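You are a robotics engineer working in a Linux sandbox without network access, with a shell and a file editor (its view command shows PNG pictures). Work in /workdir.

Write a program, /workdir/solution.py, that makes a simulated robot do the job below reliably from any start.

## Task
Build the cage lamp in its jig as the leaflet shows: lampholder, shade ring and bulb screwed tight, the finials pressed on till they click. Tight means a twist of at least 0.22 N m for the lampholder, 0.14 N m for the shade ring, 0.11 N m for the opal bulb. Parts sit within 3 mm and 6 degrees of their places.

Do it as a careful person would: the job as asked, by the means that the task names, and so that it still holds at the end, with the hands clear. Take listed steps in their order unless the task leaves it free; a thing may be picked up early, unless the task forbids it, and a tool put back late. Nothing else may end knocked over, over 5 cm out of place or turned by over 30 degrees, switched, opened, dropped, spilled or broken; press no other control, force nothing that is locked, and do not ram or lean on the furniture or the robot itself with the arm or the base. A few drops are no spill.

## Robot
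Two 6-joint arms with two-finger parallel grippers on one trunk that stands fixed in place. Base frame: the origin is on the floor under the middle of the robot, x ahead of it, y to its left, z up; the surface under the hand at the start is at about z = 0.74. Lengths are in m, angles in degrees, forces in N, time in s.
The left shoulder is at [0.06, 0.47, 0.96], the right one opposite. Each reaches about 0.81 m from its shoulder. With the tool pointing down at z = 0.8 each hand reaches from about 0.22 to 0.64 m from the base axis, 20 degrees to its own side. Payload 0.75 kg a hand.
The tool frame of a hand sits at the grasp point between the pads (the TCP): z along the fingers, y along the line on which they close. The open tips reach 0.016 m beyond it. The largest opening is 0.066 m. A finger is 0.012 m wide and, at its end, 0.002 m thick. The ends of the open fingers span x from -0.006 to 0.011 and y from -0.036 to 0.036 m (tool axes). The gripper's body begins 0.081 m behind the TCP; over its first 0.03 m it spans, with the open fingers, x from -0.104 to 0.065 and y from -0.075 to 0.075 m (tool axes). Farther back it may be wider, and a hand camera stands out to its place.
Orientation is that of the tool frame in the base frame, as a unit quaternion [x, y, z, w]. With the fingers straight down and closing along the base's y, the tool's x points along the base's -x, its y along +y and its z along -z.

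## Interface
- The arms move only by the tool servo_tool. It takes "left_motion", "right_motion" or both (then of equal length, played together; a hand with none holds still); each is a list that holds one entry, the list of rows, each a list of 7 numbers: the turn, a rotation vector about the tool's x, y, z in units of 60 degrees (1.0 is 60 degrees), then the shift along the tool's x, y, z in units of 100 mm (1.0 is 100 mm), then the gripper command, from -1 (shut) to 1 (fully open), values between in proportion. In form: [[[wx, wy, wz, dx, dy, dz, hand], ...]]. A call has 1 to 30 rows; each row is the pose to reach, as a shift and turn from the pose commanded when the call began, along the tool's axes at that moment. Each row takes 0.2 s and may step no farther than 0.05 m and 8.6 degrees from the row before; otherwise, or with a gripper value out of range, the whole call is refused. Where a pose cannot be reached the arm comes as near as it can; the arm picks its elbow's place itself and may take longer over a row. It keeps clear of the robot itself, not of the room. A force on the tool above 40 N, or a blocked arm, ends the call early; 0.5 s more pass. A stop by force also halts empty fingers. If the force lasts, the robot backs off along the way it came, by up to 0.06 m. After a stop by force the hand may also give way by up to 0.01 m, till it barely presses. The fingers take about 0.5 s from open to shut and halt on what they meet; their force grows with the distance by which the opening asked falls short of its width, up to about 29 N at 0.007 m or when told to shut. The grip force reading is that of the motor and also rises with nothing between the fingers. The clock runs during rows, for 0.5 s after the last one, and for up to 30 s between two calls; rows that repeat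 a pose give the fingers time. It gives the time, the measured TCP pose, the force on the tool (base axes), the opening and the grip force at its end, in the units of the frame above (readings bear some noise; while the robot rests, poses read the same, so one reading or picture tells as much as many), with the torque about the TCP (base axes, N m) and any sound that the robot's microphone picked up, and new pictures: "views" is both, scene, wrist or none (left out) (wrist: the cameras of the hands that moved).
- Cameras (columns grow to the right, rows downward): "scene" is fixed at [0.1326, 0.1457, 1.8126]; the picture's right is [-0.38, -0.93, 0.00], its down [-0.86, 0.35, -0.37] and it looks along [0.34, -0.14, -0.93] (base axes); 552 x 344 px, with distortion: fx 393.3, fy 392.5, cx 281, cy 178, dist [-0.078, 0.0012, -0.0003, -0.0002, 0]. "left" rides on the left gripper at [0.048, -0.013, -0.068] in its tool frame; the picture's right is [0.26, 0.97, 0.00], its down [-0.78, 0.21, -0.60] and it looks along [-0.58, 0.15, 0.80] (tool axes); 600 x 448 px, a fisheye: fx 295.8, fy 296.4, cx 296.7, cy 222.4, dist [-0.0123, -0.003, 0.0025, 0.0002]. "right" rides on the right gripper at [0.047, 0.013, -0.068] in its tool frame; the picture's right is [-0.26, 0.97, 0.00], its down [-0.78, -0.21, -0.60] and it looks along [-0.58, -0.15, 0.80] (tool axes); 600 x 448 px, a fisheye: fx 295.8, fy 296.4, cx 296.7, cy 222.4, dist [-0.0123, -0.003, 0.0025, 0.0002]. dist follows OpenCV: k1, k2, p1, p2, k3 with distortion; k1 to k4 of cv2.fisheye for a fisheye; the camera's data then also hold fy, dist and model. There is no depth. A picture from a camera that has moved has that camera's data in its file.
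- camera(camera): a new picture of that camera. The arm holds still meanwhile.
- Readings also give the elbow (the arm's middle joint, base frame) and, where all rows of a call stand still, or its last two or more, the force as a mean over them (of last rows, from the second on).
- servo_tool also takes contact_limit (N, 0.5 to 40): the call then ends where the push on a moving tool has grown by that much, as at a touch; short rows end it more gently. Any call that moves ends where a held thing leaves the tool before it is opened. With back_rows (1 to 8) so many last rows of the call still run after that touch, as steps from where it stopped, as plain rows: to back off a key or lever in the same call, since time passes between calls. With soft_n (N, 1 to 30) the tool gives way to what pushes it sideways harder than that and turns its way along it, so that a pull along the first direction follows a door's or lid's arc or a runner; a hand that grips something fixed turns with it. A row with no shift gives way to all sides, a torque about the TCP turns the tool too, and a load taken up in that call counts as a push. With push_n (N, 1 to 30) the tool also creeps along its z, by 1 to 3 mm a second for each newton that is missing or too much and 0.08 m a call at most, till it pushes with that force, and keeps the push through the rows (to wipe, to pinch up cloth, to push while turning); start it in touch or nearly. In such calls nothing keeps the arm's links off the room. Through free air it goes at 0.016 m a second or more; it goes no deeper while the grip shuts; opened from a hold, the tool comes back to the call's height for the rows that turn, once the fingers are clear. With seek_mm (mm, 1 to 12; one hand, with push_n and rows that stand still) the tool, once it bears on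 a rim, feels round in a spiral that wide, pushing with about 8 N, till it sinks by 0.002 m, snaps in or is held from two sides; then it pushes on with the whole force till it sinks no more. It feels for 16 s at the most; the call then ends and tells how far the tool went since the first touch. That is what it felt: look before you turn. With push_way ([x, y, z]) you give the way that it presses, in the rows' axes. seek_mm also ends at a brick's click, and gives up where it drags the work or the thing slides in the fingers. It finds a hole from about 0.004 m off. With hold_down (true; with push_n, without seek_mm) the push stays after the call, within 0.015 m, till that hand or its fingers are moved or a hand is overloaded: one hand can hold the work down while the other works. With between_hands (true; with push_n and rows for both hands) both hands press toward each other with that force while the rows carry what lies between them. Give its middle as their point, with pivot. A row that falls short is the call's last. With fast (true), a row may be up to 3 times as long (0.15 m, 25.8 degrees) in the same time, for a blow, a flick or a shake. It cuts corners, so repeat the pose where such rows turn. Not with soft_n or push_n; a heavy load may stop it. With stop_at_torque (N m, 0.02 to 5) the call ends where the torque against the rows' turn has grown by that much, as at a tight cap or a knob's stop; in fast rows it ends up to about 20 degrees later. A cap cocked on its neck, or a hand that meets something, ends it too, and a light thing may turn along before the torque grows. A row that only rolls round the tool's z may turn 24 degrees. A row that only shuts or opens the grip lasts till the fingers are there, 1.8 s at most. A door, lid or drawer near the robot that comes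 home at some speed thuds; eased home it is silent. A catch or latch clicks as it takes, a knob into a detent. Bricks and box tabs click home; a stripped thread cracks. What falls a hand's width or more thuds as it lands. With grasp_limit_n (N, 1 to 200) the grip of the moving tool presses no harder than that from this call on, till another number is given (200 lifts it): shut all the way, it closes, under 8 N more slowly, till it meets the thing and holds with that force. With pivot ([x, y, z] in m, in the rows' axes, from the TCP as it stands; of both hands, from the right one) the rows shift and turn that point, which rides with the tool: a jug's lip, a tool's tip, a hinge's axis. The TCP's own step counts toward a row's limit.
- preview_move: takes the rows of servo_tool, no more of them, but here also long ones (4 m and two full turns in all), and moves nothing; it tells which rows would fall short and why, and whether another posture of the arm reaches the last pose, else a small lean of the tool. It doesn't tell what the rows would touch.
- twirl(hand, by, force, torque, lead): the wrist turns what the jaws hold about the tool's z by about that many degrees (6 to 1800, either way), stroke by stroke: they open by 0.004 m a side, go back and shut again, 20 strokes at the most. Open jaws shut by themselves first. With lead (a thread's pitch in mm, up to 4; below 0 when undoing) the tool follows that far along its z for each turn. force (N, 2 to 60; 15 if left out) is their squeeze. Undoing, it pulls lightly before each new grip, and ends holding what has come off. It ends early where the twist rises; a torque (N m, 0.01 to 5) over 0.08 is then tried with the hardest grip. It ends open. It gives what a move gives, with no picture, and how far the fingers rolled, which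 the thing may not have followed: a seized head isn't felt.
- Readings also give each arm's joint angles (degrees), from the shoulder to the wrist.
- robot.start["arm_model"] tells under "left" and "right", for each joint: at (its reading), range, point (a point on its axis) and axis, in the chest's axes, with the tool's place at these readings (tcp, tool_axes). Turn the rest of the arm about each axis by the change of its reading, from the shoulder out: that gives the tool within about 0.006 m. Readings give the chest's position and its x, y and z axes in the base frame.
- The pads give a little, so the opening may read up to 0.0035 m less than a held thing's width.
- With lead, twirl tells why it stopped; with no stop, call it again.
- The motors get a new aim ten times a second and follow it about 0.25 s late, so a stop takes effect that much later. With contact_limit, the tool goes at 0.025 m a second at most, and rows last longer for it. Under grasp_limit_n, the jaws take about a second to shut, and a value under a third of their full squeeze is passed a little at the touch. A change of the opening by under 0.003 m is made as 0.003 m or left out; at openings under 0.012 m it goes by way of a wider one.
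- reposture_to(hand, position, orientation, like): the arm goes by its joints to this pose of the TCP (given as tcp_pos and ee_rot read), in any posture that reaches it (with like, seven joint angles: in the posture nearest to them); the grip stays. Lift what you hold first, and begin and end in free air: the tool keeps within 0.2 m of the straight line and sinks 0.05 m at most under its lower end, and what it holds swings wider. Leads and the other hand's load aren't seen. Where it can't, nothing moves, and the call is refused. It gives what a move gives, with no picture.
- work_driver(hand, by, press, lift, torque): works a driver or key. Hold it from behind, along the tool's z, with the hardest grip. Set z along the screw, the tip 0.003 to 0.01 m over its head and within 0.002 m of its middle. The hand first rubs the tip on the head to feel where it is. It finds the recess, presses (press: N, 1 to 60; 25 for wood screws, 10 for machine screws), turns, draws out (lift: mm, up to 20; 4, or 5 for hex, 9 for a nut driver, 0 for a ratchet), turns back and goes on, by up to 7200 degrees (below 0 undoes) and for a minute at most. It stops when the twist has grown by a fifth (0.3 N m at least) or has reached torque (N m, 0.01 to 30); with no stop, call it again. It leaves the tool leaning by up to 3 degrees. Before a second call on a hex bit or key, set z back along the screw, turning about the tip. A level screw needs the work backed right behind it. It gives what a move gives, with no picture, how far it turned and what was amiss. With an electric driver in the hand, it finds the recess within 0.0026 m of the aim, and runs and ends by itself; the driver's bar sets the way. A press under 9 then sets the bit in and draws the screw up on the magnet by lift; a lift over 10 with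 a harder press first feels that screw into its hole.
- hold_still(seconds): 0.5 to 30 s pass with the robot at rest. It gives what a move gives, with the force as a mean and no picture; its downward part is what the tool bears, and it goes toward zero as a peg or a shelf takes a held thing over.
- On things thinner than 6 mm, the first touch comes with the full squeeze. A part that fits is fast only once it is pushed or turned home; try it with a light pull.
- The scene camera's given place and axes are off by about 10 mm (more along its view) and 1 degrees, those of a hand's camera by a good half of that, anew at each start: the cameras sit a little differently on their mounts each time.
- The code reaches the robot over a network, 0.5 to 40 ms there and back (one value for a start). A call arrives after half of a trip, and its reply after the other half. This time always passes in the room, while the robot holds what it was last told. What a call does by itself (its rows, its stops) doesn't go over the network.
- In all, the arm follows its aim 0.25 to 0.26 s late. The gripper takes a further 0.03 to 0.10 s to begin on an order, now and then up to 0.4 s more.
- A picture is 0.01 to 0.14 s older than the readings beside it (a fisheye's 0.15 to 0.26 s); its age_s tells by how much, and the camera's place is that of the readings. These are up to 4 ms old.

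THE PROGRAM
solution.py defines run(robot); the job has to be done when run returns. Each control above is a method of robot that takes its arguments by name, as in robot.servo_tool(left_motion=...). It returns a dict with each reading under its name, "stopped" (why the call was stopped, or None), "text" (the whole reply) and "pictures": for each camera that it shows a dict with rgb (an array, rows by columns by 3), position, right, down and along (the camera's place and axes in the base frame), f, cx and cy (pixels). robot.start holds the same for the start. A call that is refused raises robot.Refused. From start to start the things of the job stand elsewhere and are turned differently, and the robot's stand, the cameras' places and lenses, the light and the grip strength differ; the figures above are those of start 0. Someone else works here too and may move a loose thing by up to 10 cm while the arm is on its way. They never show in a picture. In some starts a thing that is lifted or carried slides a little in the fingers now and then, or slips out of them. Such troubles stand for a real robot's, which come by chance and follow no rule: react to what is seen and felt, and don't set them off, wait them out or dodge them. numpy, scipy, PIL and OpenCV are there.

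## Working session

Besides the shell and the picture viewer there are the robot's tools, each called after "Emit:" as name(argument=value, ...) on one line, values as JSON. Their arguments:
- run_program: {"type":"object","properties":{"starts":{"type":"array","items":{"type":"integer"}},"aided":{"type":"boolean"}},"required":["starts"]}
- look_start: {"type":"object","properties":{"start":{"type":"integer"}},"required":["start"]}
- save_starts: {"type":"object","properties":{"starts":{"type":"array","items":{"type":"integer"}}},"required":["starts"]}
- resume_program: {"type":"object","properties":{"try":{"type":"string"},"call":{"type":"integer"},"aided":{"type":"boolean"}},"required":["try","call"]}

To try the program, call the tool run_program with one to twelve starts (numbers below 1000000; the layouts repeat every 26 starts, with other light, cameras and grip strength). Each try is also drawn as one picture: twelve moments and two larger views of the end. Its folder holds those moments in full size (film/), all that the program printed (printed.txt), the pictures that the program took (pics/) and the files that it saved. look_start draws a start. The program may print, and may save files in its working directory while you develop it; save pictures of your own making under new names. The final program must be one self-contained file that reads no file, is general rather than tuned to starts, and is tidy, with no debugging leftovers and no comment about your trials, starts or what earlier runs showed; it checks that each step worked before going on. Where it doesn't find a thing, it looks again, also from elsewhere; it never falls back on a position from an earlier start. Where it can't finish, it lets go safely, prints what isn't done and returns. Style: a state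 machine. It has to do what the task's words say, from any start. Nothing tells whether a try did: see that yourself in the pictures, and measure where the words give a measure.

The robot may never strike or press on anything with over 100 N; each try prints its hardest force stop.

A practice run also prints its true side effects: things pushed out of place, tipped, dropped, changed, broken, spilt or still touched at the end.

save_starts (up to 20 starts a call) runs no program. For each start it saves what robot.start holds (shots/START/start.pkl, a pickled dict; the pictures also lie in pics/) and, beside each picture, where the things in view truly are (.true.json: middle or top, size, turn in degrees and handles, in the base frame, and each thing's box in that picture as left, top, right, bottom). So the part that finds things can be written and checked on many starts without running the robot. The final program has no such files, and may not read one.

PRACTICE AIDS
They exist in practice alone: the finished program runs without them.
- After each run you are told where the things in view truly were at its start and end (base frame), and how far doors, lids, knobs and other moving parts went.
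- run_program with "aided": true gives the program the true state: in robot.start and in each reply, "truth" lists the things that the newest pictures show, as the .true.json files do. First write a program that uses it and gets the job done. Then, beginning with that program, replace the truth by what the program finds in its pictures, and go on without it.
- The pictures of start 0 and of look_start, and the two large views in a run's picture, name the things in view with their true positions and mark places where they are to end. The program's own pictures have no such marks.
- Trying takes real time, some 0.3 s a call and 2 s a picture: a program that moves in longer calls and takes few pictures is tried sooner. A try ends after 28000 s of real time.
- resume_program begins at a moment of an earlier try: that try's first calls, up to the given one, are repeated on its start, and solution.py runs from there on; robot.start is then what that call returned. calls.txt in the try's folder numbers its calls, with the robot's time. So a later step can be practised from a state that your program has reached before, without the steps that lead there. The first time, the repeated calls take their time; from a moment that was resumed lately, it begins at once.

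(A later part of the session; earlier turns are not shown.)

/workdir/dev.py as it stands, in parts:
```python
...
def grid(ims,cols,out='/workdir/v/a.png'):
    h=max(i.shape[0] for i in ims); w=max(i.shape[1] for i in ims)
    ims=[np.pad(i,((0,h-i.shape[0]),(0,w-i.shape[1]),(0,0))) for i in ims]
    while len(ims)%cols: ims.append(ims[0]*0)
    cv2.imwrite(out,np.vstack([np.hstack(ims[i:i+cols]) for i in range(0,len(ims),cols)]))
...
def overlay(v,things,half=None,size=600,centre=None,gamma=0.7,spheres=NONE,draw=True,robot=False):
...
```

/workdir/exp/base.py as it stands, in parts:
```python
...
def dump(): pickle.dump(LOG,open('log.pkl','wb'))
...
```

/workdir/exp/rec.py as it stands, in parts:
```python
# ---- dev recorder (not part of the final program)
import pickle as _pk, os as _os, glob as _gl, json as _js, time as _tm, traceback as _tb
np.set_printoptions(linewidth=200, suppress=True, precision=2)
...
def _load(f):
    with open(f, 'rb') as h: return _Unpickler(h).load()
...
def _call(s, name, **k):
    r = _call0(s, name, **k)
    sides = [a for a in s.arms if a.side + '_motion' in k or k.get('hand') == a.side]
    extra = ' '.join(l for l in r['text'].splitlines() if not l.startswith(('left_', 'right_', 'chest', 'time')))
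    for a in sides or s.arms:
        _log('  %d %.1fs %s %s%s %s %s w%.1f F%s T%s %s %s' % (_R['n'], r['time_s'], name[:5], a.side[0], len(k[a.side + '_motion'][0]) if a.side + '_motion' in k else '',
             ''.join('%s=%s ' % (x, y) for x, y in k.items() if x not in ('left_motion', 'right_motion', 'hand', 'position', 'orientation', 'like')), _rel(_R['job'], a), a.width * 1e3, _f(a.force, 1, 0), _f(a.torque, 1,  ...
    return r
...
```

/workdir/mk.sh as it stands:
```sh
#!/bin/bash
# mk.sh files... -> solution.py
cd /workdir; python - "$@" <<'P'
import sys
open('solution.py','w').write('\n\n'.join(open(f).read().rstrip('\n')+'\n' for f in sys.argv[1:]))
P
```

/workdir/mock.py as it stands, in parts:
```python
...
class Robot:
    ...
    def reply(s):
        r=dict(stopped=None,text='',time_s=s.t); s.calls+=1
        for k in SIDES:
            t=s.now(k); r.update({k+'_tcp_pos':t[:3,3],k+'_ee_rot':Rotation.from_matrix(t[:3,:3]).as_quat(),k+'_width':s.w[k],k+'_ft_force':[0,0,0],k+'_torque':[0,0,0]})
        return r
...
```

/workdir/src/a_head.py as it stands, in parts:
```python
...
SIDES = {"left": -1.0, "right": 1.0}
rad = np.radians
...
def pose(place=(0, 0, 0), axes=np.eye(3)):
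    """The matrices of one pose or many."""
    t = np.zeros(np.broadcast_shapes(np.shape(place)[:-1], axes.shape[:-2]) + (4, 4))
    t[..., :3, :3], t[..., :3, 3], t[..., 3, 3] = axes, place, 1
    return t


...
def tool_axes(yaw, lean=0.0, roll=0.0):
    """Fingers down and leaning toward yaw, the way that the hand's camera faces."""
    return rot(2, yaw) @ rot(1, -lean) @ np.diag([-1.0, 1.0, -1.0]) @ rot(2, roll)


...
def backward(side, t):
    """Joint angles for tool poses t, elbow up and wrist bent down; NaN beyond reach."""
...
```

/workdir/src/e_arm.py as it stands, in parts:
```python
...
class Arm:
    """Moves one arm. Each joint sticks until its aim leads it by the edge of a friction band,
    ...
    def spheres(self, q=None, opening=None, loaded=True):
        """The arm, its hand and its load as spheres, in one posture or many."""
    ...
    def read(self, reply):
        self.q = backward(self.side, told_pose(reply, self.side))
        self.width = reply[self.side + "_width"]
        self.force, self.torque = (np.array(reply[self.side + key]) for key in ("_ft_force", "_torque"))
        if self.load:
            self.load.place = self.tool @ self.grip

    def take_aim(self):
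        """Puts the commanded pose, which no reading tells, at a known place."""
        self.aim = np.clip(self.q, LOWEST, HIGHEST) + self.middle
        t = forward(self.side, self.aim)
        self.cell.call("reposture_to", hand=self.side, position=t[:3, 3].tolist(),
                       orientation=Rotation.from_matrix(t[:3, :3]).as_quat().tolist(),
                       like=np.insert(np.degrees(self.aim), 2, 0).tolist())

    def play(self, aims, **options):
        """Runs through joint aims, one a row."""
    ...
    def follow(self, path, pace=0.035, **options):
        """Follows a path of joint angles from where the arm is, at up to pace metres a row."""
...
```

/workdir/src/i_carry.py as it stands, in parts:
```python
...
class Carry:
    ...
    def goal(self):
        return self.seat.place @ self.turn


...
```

```bash
cd /workdir; tail -n +24 runs/008_start4/log.txt | cut -c1-260; echo; tail -n 32 runs/008_start10/log.txt | head -22| cut -c1-260
```

```text
  23 52.3s servo l21   w66.0 F[0 -2 -1] T[-0.12 -0.22 -0.01]  left joints allow a turn about the tool's z of: [220.0, -120.0]
  24 camera left
  25 56.2s servo l17   w66.0 F[5 -6 3] T[0.09 0.15 -0.01]  left joints allow a turn about the tool's z of: [180.0, -170.0]
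  26 camera left
  FIT 0026_1_racks 12 racks 0.72/1322 d[0.3 0.0 0.0][0.0 0.0 0.0] e[0.3 0.3 0.0 0.0 0.0 0.0] drift [0.1 0.2 -0.0 -0.2 -0.2 0.2 0.1 -0.1 0.2 -0.2 -0.2 0.2 -0.1 -0.7 0.1 0.1 -0.2 -0.0 -0.3 0.2 -0.0 -0.1 0.1 -0.5 -0.1 0.4 -0.3 -0.2 0.4 0.4 0.3 0.1 0.3 0.5 0.1 0.1
  STOCK jig[518 -102 756] racks[506 -90 752] leaflet[803 -455 873] rib[573 63 847] rib[573 113 847] rib[573 163 847] rib[573 213 847] rib[573 263 847] rib[574 313 847] cord grip[623 -298 793] hub[396 -280 760] hoop[451 -452 755] collar[320 -440 748] shade ring
TIDY  (call 25, 56s, cpu 15)
  PLAN finial left cost 0.9 lean 23>23
FETCH finial (call 25, 56s, cpu 17)
  27 75.0s servo l13  hold[1.0 -1.4 -47.6][0.2 0.1 0.1] w33.1 F[-2 1 -1] T[-0.07 0.06 0.06]  left joints allow a turn about the tool's z of: [140.0, -210.0]
  28 camera left
  FIT 0028_2_finial 1 finial 0.76/71 d[0.4 0.2 0.0][0.0 0.0 0.0] e[0.9 1.0 0.0 0.0 0.0 0.0] drift [-0.0 0.1 1.6]
GRASP finial (call 27, 75s, cpu 17)
  29 78.2s servo l12  hold[-0.4 0.1 0.6][-0.1 -0.1 0.1] w33.1 F[-2 1 -0] T[-0.11 -0.16 0.01]  left joints allow a turn about the tool's z of: [140.0, -200.0]
  30 79.3s servo l1 grasp_limit_n=200  hold[0.4 -0.3 0.3][0.0 0.1 0.2] w13.9 F[-5 6 0] T[-0.12 -0.19 0.01]  left joints allow a turn about the tool's z of: [140.0, -200.0]
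  31 81.2s servo l7  seat[104.0 -112.0 27.9][0.7 0.1 29.6] w13.9 F[7 -10 -3] T[0.13 0.20 0.01]  left joints allow a turn about the tool's z of: [140.0, -200.0]
BRING finial (call 31, 81s, cpu 17)
  32 86.2s servo l22  seat[1.7 -1.0 11.1][-0.1 -0.2 -0.2] w13.9 F[4 -4 -3] T[0.06 -0.04 -0.04]  left joints allow a turn about the tool's z of: [90.0, -260.0]
SET_DOWN finial (call 32, 86s, cpu 17)
  33 88.1s servo l7  seat[1.1 -0.4 -0.0][-0.1 -0.2 -0.1] w13.9 F[-2 4 2] T[-0.06 0.06 0.05]  left joints allow a turn about the tool's z of: [90.0, -260.0]
  34 89.0s servo l1  hold[-0.1 0.2 0.3][0.0 -0.1 0.3] w31.9 F[-1 2 2] T[0.12 0.09 -0.16]  left joints allow a turn about the tool's z of: [90.0, -260.0]
  35 91.2s servo l8  hold[3.3 -0.7 -49.4][0.4 0.2 -0.0] w31.9 F[-0 1 -2] T[0.05 0.15 0.00]  left joints allow a turn about the tool's z of: [90.0, -260.0]
TIDY finial (call 35, 91s, cpu 17)
CHOOSE finial (call 35, 91s, cpu 18)
  PLAN cord grip right cost 0.2 lean 13>12
FETCH cord grip (call 35, 91s, cpu 18)
  36 95.9s servo r15  hold[-0.0 1.7 -49.5][0.1 0.1 -0.2] w31.9 F[4 1 -1] T[-0.01 -0.17 0.01]  right joints allow a turn about the tool's z of: [150.0, -190.0]
  37 camera right
  FIT 0037_3_cordgrip 1 cord grip 0.47/162 d[0.1 -1.1 1.6][-0.5 -1.4 -4.5] e[1.0 0.9 0.8 0.2 0.4 1.3] drift [-0.0 0.0 0.5]
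GRASP cord grip (call 36, 96s, cpu 18)
  38 98.3s servo r9  hold[1.3 0.1 1.3][0.2 0.2 -0.1] w31.9 F[2 -0 -0] T[0.05 0.04 -0.02]  right joints allow a turn about the tool's z of: [150.0, -200.0]
  39 99.2s servo r1 grasp_limit_n=200  hold[1.0 0.2 1.4][0.2 0.0 -0.1] w13.2 F[10 3 1] T[-0.08 0.28 -0.04]  right joints allow a turn about the tool's z of: [150.0, -200.0]
  40 101.1s servo r7  seat[102.6 -197.9 20.3][-0.3 -2.2 -62.6] w13.2 F[1 0 -3] T[0.17 -0.11 0.04]  right joints allow a turn about the tool's z of: [150.0, -200.0]
BRING cord grip (call 40, 101s, cpu 18)
  41 105.2s servo r17  seat[-1.9 -0.2 30.7][-0.2 0.2 0.3] w13.2 F[-2 -1 -2] T[-0.10 -0.05 -0.01]  right joints allow a turn about the tool's z of: [200.0, -150.0]
ALIGN cord grip (call 41, 105s, cpu 18)
  42 camera right
  43 108.1s servo l11   w66.0 F[3 -2 -0] T[0.11 0.15 -0.19]  left joints allow a turn about the tool's z of: [100.0, -250.0]
  44 camera left
  FIT 0044_4_cordgrip 2 cord grip 0.49/267 d[-1.2 0.2 2.6][-1.5 1.7 -0.3] e[0.1 0.2 0.2 0.2 0.2 0.6] | jig 0.75 drift [-0.0 -0.8 0.3 0.1 -1.0 0.7]
INSERT cord grip (call 43, 108s, cpu 19)
  45 110.9s servo r11  seat[-0.5 -0.5 19.2][-0.2 0.3 -0.2] w13.2 F[10 7 -1] T[-0.01 0.15 0.02]  right joints allow a turn about the tool's z of: [200.0, -150.0]
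  46 112.3s servo r4  seat[-1.4 -1.6 19.1][-0.4 0.3 -0.2] w13.2 F[12 9 -2] T[-0.18 0.20 0.03]  right joints allow a turn about the tool's z of: [200.0, -150.0]
  47 113.6s servo r4  seat[-1.6 -1.3 21.3][-0.4 0.4 -0.1] w13.2 F[3 2 -3] T[0.01 -0.04 -0.05]  right joints allow a turn about the tool's z of: [200.0, -150.0]
  48 115.5s servo r7  seat[-1.6 -1.2 16.2][-0.2 0.2 -0.1] w13.2 F[-6 -5 -3] T[-0.01 0.16 0.00]  right joints allow a turn about the tool's z of: [200.0, -150.0]
  49 117.4s servo r7  seat[1.4 1.6 4.1][0.6 -0.6 0.0] w13.2 F[-3 -3 7] T[0.13 0.00 -0.02]  right joints allow a turn about the tool's z of: [200.0, -150.0]
RELEASE cord grip (call 49, 117s, cpu 19)
  50 118.3s servo r1  hold[2.8 -0.8 3.9][0.8 -2.4 -0.5] w31.2 F[5 3 2] T[-0.04 0.22 0.02]  right joints allow a turn about the tool's z of: [200.0, -150.0]
  51 120.3s servo r7  hold[5.7 -0.4 -46.7][0.8 -2.4 -0.7] w31.2 F[9 6 0] T[-0.06 0.22 -0.02]  right joints allow a turn about the tool's z of: [200.0, -150.0]
VERIFY cord grip (call 51, 120s, cpu 19)
  52 camera left
  53 camera right
  FIT 0053_5_cordgrip 2 cord grip 0.64/279 d[0.7 1.2 1.1][1.0 -0.8 -2.0] e[0.1 0.2 0.3 0.2 0.2 0.8] | jig 0.73 drift [-0.2 0.5 0.4 0.6 -0.4 -0.4]
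CHOOSE cord grip (call 51, 120s, cpu 19)
  PLAN collar right cost 1.0 lean 12>13
FETCH collar (call 51, 120s, cpu 20)
  54 125.7s servo r16  hold[27.3 110.2 -97.2][-12.5 -6.2 -62.7] w66.0 F[7 4 -4] T[-0.09 0.13 -0.06]  right joints allow a turn about the tool's z of: [110.0, -230.0]
  55 129.2s servo r15  hold[0.9 3.3 -55.8][-1.3 0.6 0.3] w66.0 F[2 0 1] T[-0.10 0.20 -0.03]  right joints allow a turn about the tool's z of: [50.0, -290.0]
  56 camera right
  FIT 0056_6_collar 1 collar 0.72/136 d[0.1 0.0 0.0][0.0 0.0 0.0] e[0.9 0.9 0.0 0.0 0.0 0.0] drift [0.0 -0.0 -0.5]
GRASP collar (call 55, 129s, cpu 20)
  57 132.5s servo r13  hold[0.3 2.4 -3.2][-0.6 0.3 0.1] w66.0 F[-1 1 -2] T[-0.03 0.05 -0.06]  right joints allow a turn about the tool's z of: [50.0, -300.0]
  58 133.8s servo r4  hold[-0.1 1.2 -1.9][-0.2 0.1 0.1] w66.0 F[0 -1 -2] T[-0.03 0.05 0.04]  right joints allow a turn about the tool's z of: [50.0, -300.0]
  59 135.2s servo r1 grasp_limit_n=200  hold[0.0 1.6 -2.0][-0.2 0.1 0.1] w51.4 F[-2 1 1] T[-0.02 0.06 -0.04]  right joints allow a turn about the tool's z of: [50.0, -300.0]
  60 137.7s servo r10  seat[-194.4 -337.2 -2.4][1.6 1.6 -133.0] w51.4 F[1 -1 -0] T[-0.02 0.17 -0.09]  right joints allow a turn about the tool's z of: [50.0, -290.0]
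BRING collar (call 60, 138s, cpu 20)
  61 142.6s servo r19  seat[-37.7 -151.1 123.2][-0.9 5.9 -52.0] w51.4 F[-10 -5 -2] T[-0.01 -0.21 0.02]  right joints allow a turn about the tool's z of: [130.0, -210.0]
  62 146.7s servo r18  seat[-2.5 -1.7 80.0][-0.3 0.2 0.0] w51.6 F[-3 -2 -1] T[-0.11 0.07 0.01]  right joints allow a turn about the tool's z of: [180.0, -170.0]
ALIGN collar (call 62, 147s, cpu 21)
  63 camera right
  64 camera left
  FIT 0064_7_collar 2 collar 0.64/211 d[-0.9 0.1 0.6][0.8 0.1 0.0] e[0.2 0.1 0.3 0.4 0.3 0.0] | cord grip 0.66/163 d[0.0 -0.6 0.3][-0.4 0.3 -0.2] e[0.2 0.2 0.2 0.5 0.3 0.8] | jig 0.75 drift [-0.1 -0.6 -0.0 -0.0 -0.3 -0.2]
INSERT collar (call 62, 147s, cpu 21)
  65 148.7s servo r6  seat[-2.4 -1.1 72.0][-0.4 0.2 -0.1] w51.4 F[-7 -5 -2] T[-0.05 -0.06 -0.01]  right joints allow a turn about the tool's z of: [180.0, -170.0]
  66 150.0s servo r4  seat[-0.8 -0.2 73.6][0.1 -0.1 -0.2] w51.4 F[3 2 -2] T[0.13 -0.02 0.00]  right joints allow a turn about the tool's z of: [180.0, -170.0]
  67 151.7s servo r6  seat[-1.4 -1.5 63.2][-0.2 0.2 -0.3] w51.4 F[-9 -7 -2] T[0.01 -0.19 0.03]  right joints allow a turn about the tool's z of: [180.0, -170.0]
  68 153.1s servo r4  seat[-0.6 -0.4 58.5][0.0 0.1 -0.0] w51.4 F[-0 -0 -1] T[0.19 -0.10 -0.02]  right joints allow a turn about the tool's z of: [180.0, -170.0]
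  69 154.8s servo r6  seat[-1.2 -0.4 50.4][-0.1 0.2 -0.1] w51.4 F[0 -0 -1] T[-0.08 0.11 0.00]  right joints allow a turn about the tool's z of: [180.0, -170.0]
  70 157.9s servo r13  seat[0.7 1.2 2.8][0.3 -0.4 0.4] w51.4 F[-5 -3 9] T[-0.04 -0.08 0.10]  right joints allow a turn about the tool's z of: [180.0, -170.0]
RELEASE collar (call 70, 158s, cpu 21)
  71 160.1s servo r1  hold[-0.4 -0.6 -1.5][0.9 0.6 -0.2] w66.0 F[0 0 -0] T[0.09 -0.02 0.01]  right joints allow a turn about the tool's z of: [180.0, -170.0]
  72 162.0s servo r7  hold[-0.2 -2.0 -46.4][0.8 1.1 -0.3] w66.0 F[5 5 -1] T[-0.18 0.15 0.04]  right joints allow a turn about the tool's z of: [180.0, -170.0]
VERIFY collar (call 72, 162s, cpu 21)
  73 camera left
  74 camera right
  FIT 0074_8_collar 2 collar 0.62/217 d[0.3 0.8 2.8][-0.4 -0.5 -0.0] e[0.2 0.1 0.2 0.4 0.5 0.0] | jig 0.71 drift [-0.2 0.0 -0.1 0.2 -0.7 -0.1]
CHOOSE collar (call 72, 162s, cpu 21)
  PLAN hub right cost 0.1 lean 12>12
FETCH hub (call 72, 162s, cpu 22)
  75 167.4s servo r19  hold[-2.6 -2.8 -52.2][0.6 -0.5 0.1] w47.0 F[4 2 -1] T[-0.14 0.16 0.14]  right joints allow a turn about the tool's z of: [230.0, -120.0]
  76 camera right
  FIT 0076_9_hub 1 hub 0.76/239 d[0.1 -0.5 0.0][0.0 0.0 -0.0] e[0.9 0.9 0.0 0.0 0.0 0.2] drift [-0.0 0.0 0.7]
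GRASP hub (call 75, 167s, cpu 22)
  77 170.2s servo r11  hold[-2.0 -0.7 -1.1][0.2 -0.2 -0.1] w47.0 F[-1 0 -0] T[0.04 -0.22 -0.01]  right joints allow a turn about the tool's z of: [230.0, -110.0]
  78 171.5s servo r4  hold[1.5 0.5 -0.0][-0.2 0.1 -0.2] w47.0 F[-1 -1 -0] T[-0.10 0.15 0.11]  right joints allow a turn about the tool's z of: [230.0, -110.0]
  79 172.8s servo r4  hold[-1.6 -1.5 -0.8][0.2 -0.2 -0.3] w47.0 F[1 1 -2] T[-0.03 -0.12 0.05]  right joints allow a turn about the tool's z of: [230.0, -110.0]
  80 173.7s servo r1 grasp_limit_n=200  hold[-1.5 -1.4 -0.9][0.2 -0.1 0.1] w30.2 F[2 1 0] T[0.18 0.14 -0.07]  right joints allow a turn about the tool's z of: [230.0, -110.0]
  81 175.8s servo r8  seat[-121.5 -179.8 -22.3][-1.0 0.8 27.7] w30.2 F[3 2 -5] T[-0.07 0.03 0.06]  right joints allow a turn about the tool's z of: [230.0, -120.0]
BRING hub (call 81, 176s, cpu 22)
  82 181.6s servo r25  seat[-4.2 -2.1 60.1][-0.6 0.6 -0.2] w30.2 F[0 1 -2] T[-0.17 0.03 -0.01]  right joints allow a turn about the tool's z of: [180.0, -170.0]
ALIGN hub (call 82, 182s, cpu 22)
  83 camera right
  84 camera left
  FIT 0084_10_hub 2 hub 0.80/338 d[0.6 0.1 0.6][0.0 0.0 -0.1] e[0.2 0.4 0.3 0.2 0.1 0.1] | cord grip 0.80/84 d[-1.0 -0.1 -0.2][0.5 0.9 -1.7] e[0.3 0.6 0.2 0.6 0.4 0.9] | jig 0.71 drift [-0.7 -0.0 0.1 -0.0 -0.2 -0.2]
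INSERT hub (call 82, 182s, cpu 23)
  85 183.5s servo r5  seat[-0.9 -2.5 54.1][-0.2 0.5 0.0] w30.2 F[-5 -4 -4] T[0.10 -0.24 0.02]  right joints allow a turn about the tool's z of: [170.0, -170.0]
  86 184.8s servo r4  seat[0.3 -1.4 55.5][-0.2 0.2 -0.1] w30.2 F[8 5 -1] T[-0.17 0.08 0.04]  right joints allow a turn about the tool's z of: [170.0, -170.0]
  87 186.1s servo r4  seat[-0.4 -2.1 53.4][-0.3 0.3 -0.0] w30.2 F[5 5 -2] T[-0.11 0.12 0.01]  right joints allow a turn about the tool's z of: [170.0, -170.0]
  88 187.8s servo r6  seat[-0.2 -2.0 44.3][-0.3 0.3 -0.1] w30.2 F[2 1 -4] T[0.11 -0.09 -0.02]  right joints allow a turn about the tool's z of: [170.0, -170.0]
  89 189.2s servo r4  seat[-0.3 -1.0 42.0][-0.1 0.2 0.1] w30.2 F[2 0 -4] T[0.15 -0.08 0.01]  right joints allow a turn about the tool's z of: [170.0, -170.0]
  90 190.6s servo r4  seat[-0.3 -1.7 42.7][-0.2 0.3 0.2] w30.2 F[-2 -1 -4] T[-0.04 0.04 0.01]  right joints allow a turn about the tool's z of: [170.0, -170.0]
  91 192.0s servo r4  seat[-0.9 -1.9 41.7][-0.3 0.2 0.2] w30.2 F[-4 -3 -6] T[0.04 -0.23 0.00]  right joints allow a turn about the tool's z of: [170.0, -170.0]
  92 193.7s servo r6  seat[1.6 0.5 40.3][0.3 -0.5 -0.3] w30.2 F[9 6 2] T[-0.19 0.21 0.01]  right joints allow a turn about the tool's z of: [170.0, -170.0]
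  93 200.1s servo r29  seat[-2.4 -2.6 35.9][-0.6 0.6 0.0] w30.2 F[4 3 -4] T[-0.13 0.02 0.01]  right joints allow a turn about the tool's z of: [170.0, -170.0]
  94 202.9s servo r11  seat[2.2 1.7 3.2][0.4 -0.7 0.2] w30.2 F[4 2 7] T[-0.22 0.28 -0.01]  right joints allow a turn about the tool's z of: [170.0, -170.0]
RELEASE hub (call 94, 203s, cpu 23)
  95 203.8s servo r1  hold[-0.3 0.5 -0.4][-0.0 -0.0 -0.1] w48.2 F[-11 -8 -0] T[0.07 -0.22 0.04]  right joints allow a turn about the tool's z of: [170.0, -170.0]
  96 205.7s servo r7  hold[-1.0 -0.2 -50.6][0.1 0.1 0.0] w48.2 F[5 2 -1] T[-0.06 0.18 0.01]  right joints allow a turn about the tool's z of: [170.0, -170.0]
VERIFY hub (call 96, 206s, cpu 23)
  97 camera left
  98 camera right
  FIT 0098_11_hub 2 hub 0.76/453 d[-0.5 0.7 2.9][-0.9 -0.5 3.0] e[0.2 0.2 0.2 0.2 0.1 0.2] | jig 0.69 drift [-0.1 0.3 -0.1 0.1 -0.7 0.2]
CHOOSE hub (call 96, 206s, cpu 23)
  PLAN lampholder right cost 0.1 lean 23>25
FETCH lampholder (call 96, 206s, cpu 24)

  33 89.2s servo r15  seat[-0.5 0.1 31.5][-0.2 0.0 0.3] w13.4 F[3 3 -2] T[0.08 -0.21 -0.01]  right joints allow a turn about the tool's z of: [180.0, -160.0]
ALIGN cord grip (call 33, 89s, cpu 17)
  34 camera right
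  35 95.0s servo l25   w66.0 F[0 1 -2] T[-0.09 -0.07 -0.03]  left joints allow a turn about the tool's z of: [210.0, -130.0]
  36 camera left
  FIT 0036_3_cordgrip 2 cord grip 0.55/256 d[0.0 -0.8 -2.1][-1.9 0.9 -0.2] e[0.1 0.1 0.3 0.1 0.1 0.6] | jig 0.79 drift [-0.7 0.3 -0.4 0.6 0.5 0.2]
INSERT cord grip (call 35, 95s, cpu 18)
  37 97.4s servo r9  seat[-1.6 -1.5 21.6][-0.3 0.4 -0.0] w13.4 F[0 0 -3] T[0.05 -0.03 -0.01]  right joints allow a turn about the tool's z of: [180.0, -160.0]
  38 98.7s servo r4  seat[-0.6 -0.2 22.0][-0.1 -0.1 0.1] w13.4 F[4 4 -2] T[0.02 0.03 -0.06]  right joints allow a turn about the tool's z of: [180.0, -160.0]
  39 100.0s servo r4  seat[-0.8 -0.1 23.0][-0.2 0.0 0.1] w13.4 F[-1 -2 -3] T[0.20 -0.16 -0.02]  right joints allow a turn about the tool's z of: [180.0, -160.0]
  40 102.0s servo r7  seat[1.4 2.9 21.2][0.5 -0.2 0.1] w13.4 F[0 -0 4] T[0.05 0.09 -0.04]  right joints allow a turn about the tool's z of: [180.0, -160.0]
  41 108.4s servo r29  seat[-1.3 -1.6 21.3][-0.2 0.1 -0.0] w13.2 F[-2 -3 0] T[-0.16 0.08 0.07]  right joints allow a turn about the tool's z of: [180.0, -160.0]
  42 114.7s servo r29  seat[-1.0 -2.9 21.4][-0.4 0.0 -0.2] w13.2 F[-6 -6 -2] T[0.19 -0.23 0.01]  right joints allow a turn about the tool's z of: [180.0, -160.0]
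  43 121.0s servo r29  seat[-0.4 -1.7 21.2][-0.3 -0.0 -0.2] w13.2 F[-2 -2 -0] T[-0.02 0.12 -0.02]  right joints allow a turn about the tool's z of: [180.0, -160.0]
  44 127.3s servo r29  seat[-1.1 -3.1 21.2][-0.3 0.1 -0.1] w13.2 F[-6 -7 -1] T[0.19 -0.22 0.01]  right joints allow a turn about the tool's z of: [180.0, -160.0]
  45 133.7s servo r29  seat[-0.8 -1.8 21.1][-0.1 0.1 -0.1] w13.2 F[-0 -1 0] T[-0.02 0.08 -0.06]  right joints allow a turn about the tool's z of: [180.0, -160.0]
  46 140.0s servo r29  seat[-0.8 -2.6 21.5][-0.4 0.0 -0.1] w13.2 F[-6 -6 -2] T[0.19 -0.24 -0.03]  right joints allow a turn about the tool's z of: [180.0, -160.0]
  SETBACK the cord grip did not go in
Traceback (most recent call last):
  File "solution.py", line 1807, in run
    job = _R['job'] = Job(r); job.run(job.survey)
                              ~~~~~~~^^^^^^^^^^^^
```

View /workdir/runs/008_start4/film.png

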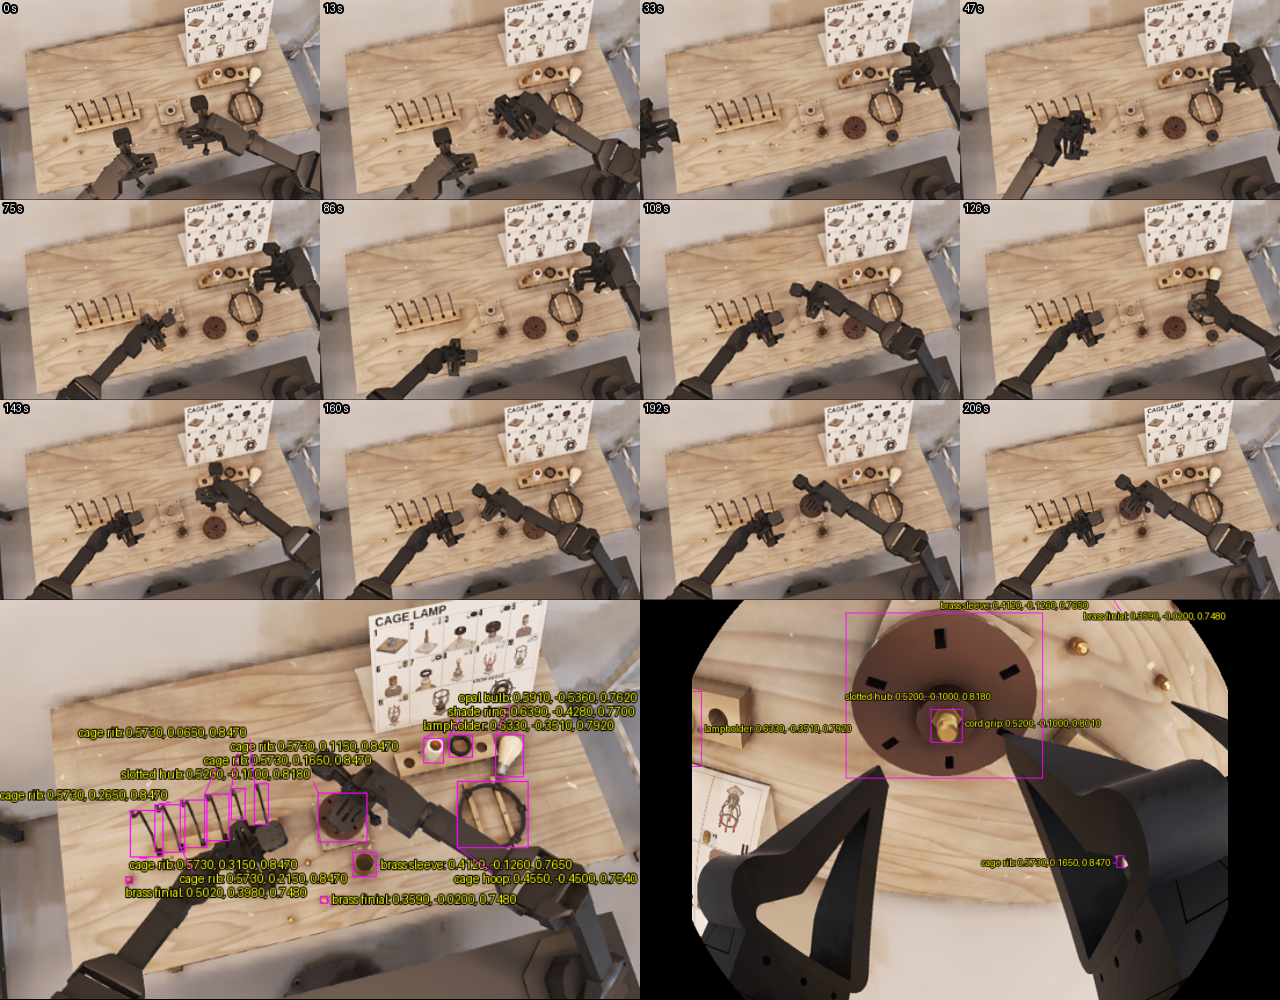

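```bash
cd /workdir; sed -i 's/extra\[:300\]/_re.sub(r"\\w+ joints allow a turn[^]]*]", "", extra)[:300]/; s/import pickle as _pk,/import re as _re, pickle as _pk,/' exp/rec.py; f(){ sed -E 's/ +\w+ joints allow a turn[^]]*]//' $1; }; f runs/008_start19/log.txt | grep -A12 "FETCH hub" | cut -c1-220;  f runs/008_start0/log.txt | grep -A5 "^TIDY" | cut -c1-200; ls exp; cat exp/e4.py 2>/dev/null | head -60
```

```text
FETCH hub (call 64, 146s, cpu 21)
  67 150.6s servo r15  hold[-0.1 -1.8 -50.4][0.3 -0.0 -0.2] w46.6 F[2 1 -2] T[0.07 -0.15 -0.07]
  68 camera right
  FIT 0068_8_hub 1 hub 0.77/235 d[-0.1 2.4 0.0][0.0 0.0 -0.0] e[0.9 0.9 0.0 0.0 0.0 0.2] drift [-0.0 0.0 -0.2]
GRASP hub (call 67, 151s, cpu 21)
  69 153.2s servo r10  hold[-1.7 -1.1 -2.7][0.3 -0.4 0.3] w46.6 F[-2 -1 -1] T[0.00 -0.24 -0.07]
  70 154.6s servo r4  hold[0.0 0.3 -1.1][-0.1 -0.1 -0.2] w46.6 F[-5 -2 -1] T[0.03 -0.23 -0.13]
  71 156.0s servo r1 grasp_limit_n=200  hold[0.1 -0.3 -1.2][0.1 0.1 -0.0] w30.2 F[-2 -1 -0] T[0.15 0.10 -0.04]
  72 158.0s servo r7  seat[-13.7 -141.8 -23.2][-0.0 0.8 30.8] w0.0 F[2 1 -0] T[-0.15 0.13 0.08] stopped in row 6 (right hand): the held thing left the tool; the commanded pose is now the measured one stopped in row 6 (ri
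  73 158.7s repos r  seat[-14.3 -142.0 -23.3][0.1 1.0 30.9] w0.0 F[-6 -2 -0] T[0.09 -0.24 -0.07]  
  SETBACK the right arm was stopped: stopped in row 6 (right hand): the held thing left the tool; the commanded pose is now the measured one
Traceback (most recent call last):
  File "solution.py", line 1807, in run
TIDY  (call 25, 55s, cpu 16)
  PLAN finial left cost 1.0 lean 12>12
FETCH finial (call 25, 55s, cpu 17)
  27 74.3s servo l14  hold[2.7 -0.7 -47.4][0.1 0.3 0.1] w33.0 F[-5 5 -1] T[-0.15 -0.09 0.02]
  28 camera left
  FIT 0028_2_finial 1 finial 0.49/66 d[-0.1 0.2 0.0][0.0 0.0 0.0] e[0.9 1.0 0.0 0.0 0.0 0.0] drift [-0.0 -0.0 0.2]
base.py
e1.py
e2.py
e3.py
m1.py
mos.py
rec.py
s1.py
t_find.py
```

```bash
cd /workdir; cat exp/m1.py | head -50; echo ----; cat exp/e3.py | head -40; ls runs | tr '\n' ' '
```

```text
import time,pickle
class Cell:
    def __init__(s,robot):
        s.robot=robot; s.arms={k:Arm(s,k) for k in SIDES}; s.log=[]
        for a in s.arms.values(): a.read(robot.start)
    def call(s,name,**k):
        t=time.time(); r=getattr(s.robot,name)(**k); s.dt=time.time()-t; s.reply=r
        for a in s.arms.values(): a.read(r)
        s.log.append(dict(name=name,dt=s.dt,t=r['time_s'],n=len(list(k.values())[0][0]),stopped=r['stopped']))
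        return r
def run(robot):
    np.set_printoptions(linewidth=200,suppress=True,precision=2)
    c=Cell(robot); rng=np.random.default_rng(0); D=[]
    try:
        for a in c.arms.values():
            q=a.q.copy(); a.take_aim(); print(a.side,c.reply['text'][:200].replace('\n','|'),'moved',np.degrees(a.q-q),'lag',np.degrees(a.aim-a.q),c.dt)
        for side in ('left','right'):
            a=c.arms[side]; s=SIDES[side]; o=c.arms['left' if side=='right' else 'right']
            o.follow([backward(o.side,pose([0.28,0.45*s,1.1],tool_axes(0)))])
            n=0
            while n<14:
                p=np.array([rng.uniform(.33,.42) if side=='left' else rng.uniform(.33,.5),-s*rng.uniform(-0.05,0.05 if side=='left' else .25),rng.uniform(0.88,1.02)])
                if side=='left': p[2]+=0.1
                y=heading(p-shoulder(side))+rad(rng.uniform(-40,40)); t=pose(p,tool_axes(y,rad(rng.uniform(0,40)))); q=backward(side,t)
                if not((q>LOWEST)&(q<HIGHEST)).all(): continue
                n+=1
                q0=a.q.copy(); a.follow([q]); D.append((side,'go',q0,q,a.middle+a.band*np.sign(q-q0),a.q.copy(),a.force,a.torque))
                for k in range(8):
                    q0=a.q.copy()
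                    d=rad(rng.choice([-1,1],6)*rng.uniform(0.15,0.5,6)); qq=q0+d
                    lead=a.middle+a.band*np.sign(d); hold=(1,2,3,2)[k%4]
                    a.play([qq+lead]*hold+[qq+a.middle]); D.append((side,hold,q0,qq,lead,a.q.copy(),a.force,a.torque))
                q0=a.q.copy(); a.play([a.aim]*10); D.append((side,'rest',q0,a.aim-a.middle,a.middle,a.q.copy(),a.force,a.torque))
    finally:
        pickle.dump((D,c.log),open('log.pkl','wb'))
----
def run(robot):
    r=Arm(robot,'right'); l=Arm(robot,'left')
    try:
        l.move(ori(-10),[0.28,0.45,1.08])
        P=np.array([0.475,-0.05,0.87]); R=ori(45,20)
        r.move(R,P+[0,0,0.05]); r.move(R,P-[0,0,0.04]); r.move(R,P,hold=0,tag='A')
        for i in range(8): r.move(R,P,hold=0,tag='A')
        for i in range(3): r.move(R,P,hold=20,tag='A')
        for name,d in (('rad',[.707,.707,0]),('tan',[-.707,.707,0]),('z',[0,0,1])):
            for k in list(range(1,9))+list(range(7,-5,-1))+[0]:
                r.move(R,P+np.array(d)*k*0.001,hold=0,tag=name)
        for k in range(1,9): r.move(R,P-[0,0,0.005*k],hold=0,tag='down')
        for k in range(7,-3,-1): r.move(R,P-[0,0,0.005*k],hold=0,tag='up')
        for k in list(range(1,6))+list(range(4,-3,-1)): r.move(ori(45+k*0.5,20),r.p,hold=0,tag='yaw')
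        G=np.array([0.40,-0.10,1.0])
        r.move(ori(45,0),G)
        for yaw in (45,90,135,180,0,-45,-90):
            r.move(ori(yaw,0),G,g=1 if yaw>=45 else 0)
            l.move(ori(-60,55),[0.33,0.10,1.06],hold=3,views='both',tag='grip')
        r.move(ori(0,0),G,g=1)
        l.move(ori(-90,60),[0.36,0.07,1.02],hold=3,views='wrist',tag='grip')
        r.move(ori(90,0),G,g=1)
        l.move(ori(-90,60),[0.36,0.07,1.02],hold=3,views='wrist',tag='grip')
        r.move(ori(90,0),G,g=-1,hold=3)
        l.move(ori(-90,60),[0.36,0.07,1.02],hold=3,views='wrist',tag='grip')
    finally: dump()
003_start0 004_start0 005_start0 006_start0 006_start5 007_start0 007_start10 007_start16 007_start19 007_start2 007_start21 007_start23 007_start3 007_start4 007_start7 007_start8 007_start9 008_start0 008_start10 008_start19 008_start4 
```

```bash
cd /workdir; cat > exp/m2.py <<'P'
import time,pickle
class Cell:
    def __init__(s,robot):
        s.robot=robot; s.arms=[Arm(s,k) for k in SIDES]
        for a in s.arms: a.read(robot.start)
    def call(s,name,**k):
        r=getattr(s.robot,name)(**k); s.reply=r
        for a in s.arms: a.read(r)
        return r
def run(robot):
    c=Cell(robot); rng=np.random.default_rng(0); D=[]; l,a=c.arms
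    def rec(tag,goal): D.append((tag,goal.copy(),a.aim.copy(),a.q.copy(),a.force,a.torque,c.reply['time_s']))
    try:
        for x in c.arms: x.take_aim()
        l.follow([backward('left',pose([0.28,0.45,1.1],tool_axes(0)))])
        q0=backward('right',pose([0.47,-0.08,0.93],tool_axes(rad(45),rad(15))))
        a.follow([q0]); rec('go',q0)
        for k in list(range(1,17))+list(range(15,-17,-1))+list(range(-15,1)):
            g=q0+k*rad([.05,.1,.07,.06,.06,.06]); a.play([g+a.middle]); rec('stair',g)
        for n in range(48):
            g=q0+rad(rng.uniform(-.6,.6,6)); m=n%4; b=a.band
            if m==0: a.follow([g],0.008)
            if m==1: a.play([g+a.middle+b*3*(1-k/10)*(-1)**k for k in range(11)])
            if m==2: a.play([g+a.middle+b*1.8*(1-k/6)*(-1)**k for k in range(6) for _ in (0,1)]+[g+a.middle])
            if m==3: a.play([g+a.middle+b*np.array([3,1.5,2,3,3,3])*(1-k/16)*(-1)**k for k in range(17)])
            rec('m%d'%m,g)
        for n in range(2):
            a.follow([q0+rad(.7)*(-1)**n]); a.play([q0+a.middle]); rec('creep',q0)
            for k in range(4): a.play([q0+a.middle]*10); rec('creep',q0)
    finally:
        pickle.dump(D,open('log.pkl','wb'))
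P
./mk.sh src/[a-e]_*.py exp/m2.py
cat > showfit.py <<'P'
from dev import *
exec(compile(open('/workdir/exp/rec.py').read().split('class _Robot')[0],'rec','exec'))
def loadfit(pat): return _load(sorted(glob.glob('/workdir/runs/'+pat))[-1])
def pics(d,k=0,size=450,half=None,centre=None,draw=True,gamma=.7):
    c=d['cell']; old=[t.place for t,_ in d['guesses']]
    for (t,_),p in zip(d['guesses'],d['places']): t.place=p
    T=[t for t,_ in d['guesses']]; T=T[k:]+T[:k]
    out=[overlay(v,T,half=half,size=size,centre=centre,spheres=lambda t:c.spheres([t]),draw=draw,gamma=gamma) for v in d['views']]
    for (t,_),p in zip(d['guesses'],old): t.place=p
    return out
if __name__=='__main__':
    ims=[]
    for p in sys.argv[1:]: ims+=pics(loadfit(p))
    grid(ims,min(len(ims),4 if len(ims)>6 else 3 if len(ims)>4 else len(ims)))
P
python showfit.py '008_start4/fit/0044*' '008_start4/fit/0053*' '008_start10/fit/0036*' '008_start4/fit/0084*'
```

```text
(no output)
```

Emit:
run_program(starts=[4,10])

```text
start 4: the program ran to its end; ended at 223 s after 128 calls; force stops 0; side effects: none; picture: runs/009_start4/film.png
truly, at the start (base frame, m): cord grip middle [0.625, -0.295, 0.793], turned -90.0 degrees; lamp collar middle [0.323, -0.438, 0.748], turned -13.0 degrees; slotted hub middle [0.399, -0.278, 0.76], turned -64.0 degrees; brass sleeve middle [0.412, -0.126, 0.765], turned 20.0 degrees; cage rib middle [0.573, 0.315, 0.847], turned 0.0 degrees; cage rib middle [0.573, 0.265, 0.847], turned 0.0 degrees; cage rib middle [0.573, 0.215, 0.847], turned 0.0 degrees; cage rib middle [0.573, 0.165, 0.847], turned 0.0 degrees; cage rib middle [0.573, 0.115, 0.847], turned 0.0 degrees; cage rib middle [0.573, 0.065, 0.847], turned 0.0 degrees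; cage hoop middle [0.455, -0.45, 0.754], turned -90.0 degrees; lampholder middle [0.633, -0.351, 0.792], turned -86.0 degrees; shade ring middle [0.639, -0.428, 0.77], turned 86.0 degrees; opal bulb middle [0.591, -0.536, 0.762], turned 142.0 degrees; brass finial middle [0.359, -0.02, 0.748], turned 86.0 degrees; brass finial middle [0.502, 0.398, 0.748], turned -112.0 degrees
truly, at the end (base frame, m): cord grip middle [0.625, -0.295, 0.793], turned -90.0 degrees; lamp collar middle [0.323, -0.438, 0.748], turned -13.0 degrees; slotted hub middle [0.399, -0.278, 0.76], turned -64.0 degrees; brass sleeve middle [0.412, -0.126, 0.765], turned 20.0 degrees; cage rib middle [0.573, 0.315, 0.847], turned 0.0 degrees; cage rib middle [0.573, 0.265, 0.847], turned 0.0 degrees; cage rib middle [0.573, 0.215, 0.847], turned 0.0 degrees; cage rib middle [0.573, 0.165, 0.847], turned 0.0 degrees; cage rib middle [0.573, 0.115, 0.847], turned 0.0 degrees; cage rib middle [0.573, 0.065, 0.847], turned 0.0 degrees; cage hoop middle [0.455, -0.45, 0.754], turned -90.0 degrees; lampholder middle [0.633, -0.351, 0.792], turned -86.0 degrees; shade ring middle [0.639, -0.428, 0.77], turned 86.0 degrees; opal bulb middle [0.591, -0.536, 0.762], turned 142.0 degrees; brass finial middle [0.359, -0.02, 0.748], turned 86.0 degrees; brass finial middle [0.502, 0.398, 0.748], turned -112.0 degrees

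start 10: the program ran to its end; ended at 222 s after 128 calls; force stops 0; side effects: none; picture: runs/009_start10/film.png
truly, at the start (base frame, m): cord grip middle [0.475, -0.295, 0.793], turned -90.0 degrees; lamp collar middle [0.238, -0.053, 0.748], turned -164.0 degrees; slotted hub middle [0.493, -0.112, 0.76], turned 87.0 degrees; brass sleeve middle [0.356, -0.306, 0.765], turned 79.0 degrees; cage rib middle [0.423, 0.315, 0.847], turned 0.0 degrees; cage rib middle [0.423, 0.265, 0.847], turned 0.0 degrees; cage rib middle [0.423, 0.215, 0.847], turned 0.0 degrees; cage rib middle [0.423, 0.165, 0.847], turned 0.0 degrees; cage rib middle [0.423, 0.115, 0.847], turned 0.0 degrees; cage rib middle [0.423, 0.065, 0.847], turned 0.0 degrees; cage hoop middle [0.311, -0.445, 0.754], turned -91.0 degrees; lampholder middle [0.471, -0.358, 0.792], turned -88.0 degrees; shade ring middle [0.475, -0.425, 0.77], turned -90.0 degrees; opal bulb middle [0.345, -0.209, 0.762], turned -129.0 degrees; brass finial middle [0.451, 0.001, 0.748], turned 36.0 degrees; brass finial middle [0.246, 0.092, 0.748], turned 54.0 degrees
truly, at the end (base frame, m): cord grip middle [0.475, -0.295, 0.793], turned -90.0 degrees; lamp collar middle [0.238, -0.053, 0.748], turned -164.0 degrees; slotted hub middle [0.493, -0.112, 0.76], turned 87.0 degrees; brass sleeve middle [0.356, -0.306, 0.765], turned 79.0 degrees; cage rib middle [0.423, 0.315, 0.847], turned 0.0 degrees; cage rib middle [0.423, 0.265, 0.847], turned 0.0 degrees; cage rib middle [0.423, 0.215, 0.847], turned 0.0 degrees; cage rib middle [0.423, 0.165, 0.847], turned 0.0 degrees; cage rib middle [0.423, 0.115, 0.847], turned 0.0 degrees; cage rib middle [0.423, 0.065, 0.847], turned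 0.0 degrees; cage hoop middle [0.311, -0.445, 0.754], turned -91.0 degrees; lampholder middle [0.471, -0.358, 0.792], turned -88.0 degrees; shade ring middle [0.475, -0.425, 0.77], turned -90.0 degrees; opal bulb middle [0.345, -0.209, 0.762], turned -129.0 degrees; brass finial middle [0.451, 0.001, 0.748], turned 36.0 degrees; brass finial middle [0.246, 0.092, 0.748], turned 54.0 degrees
```

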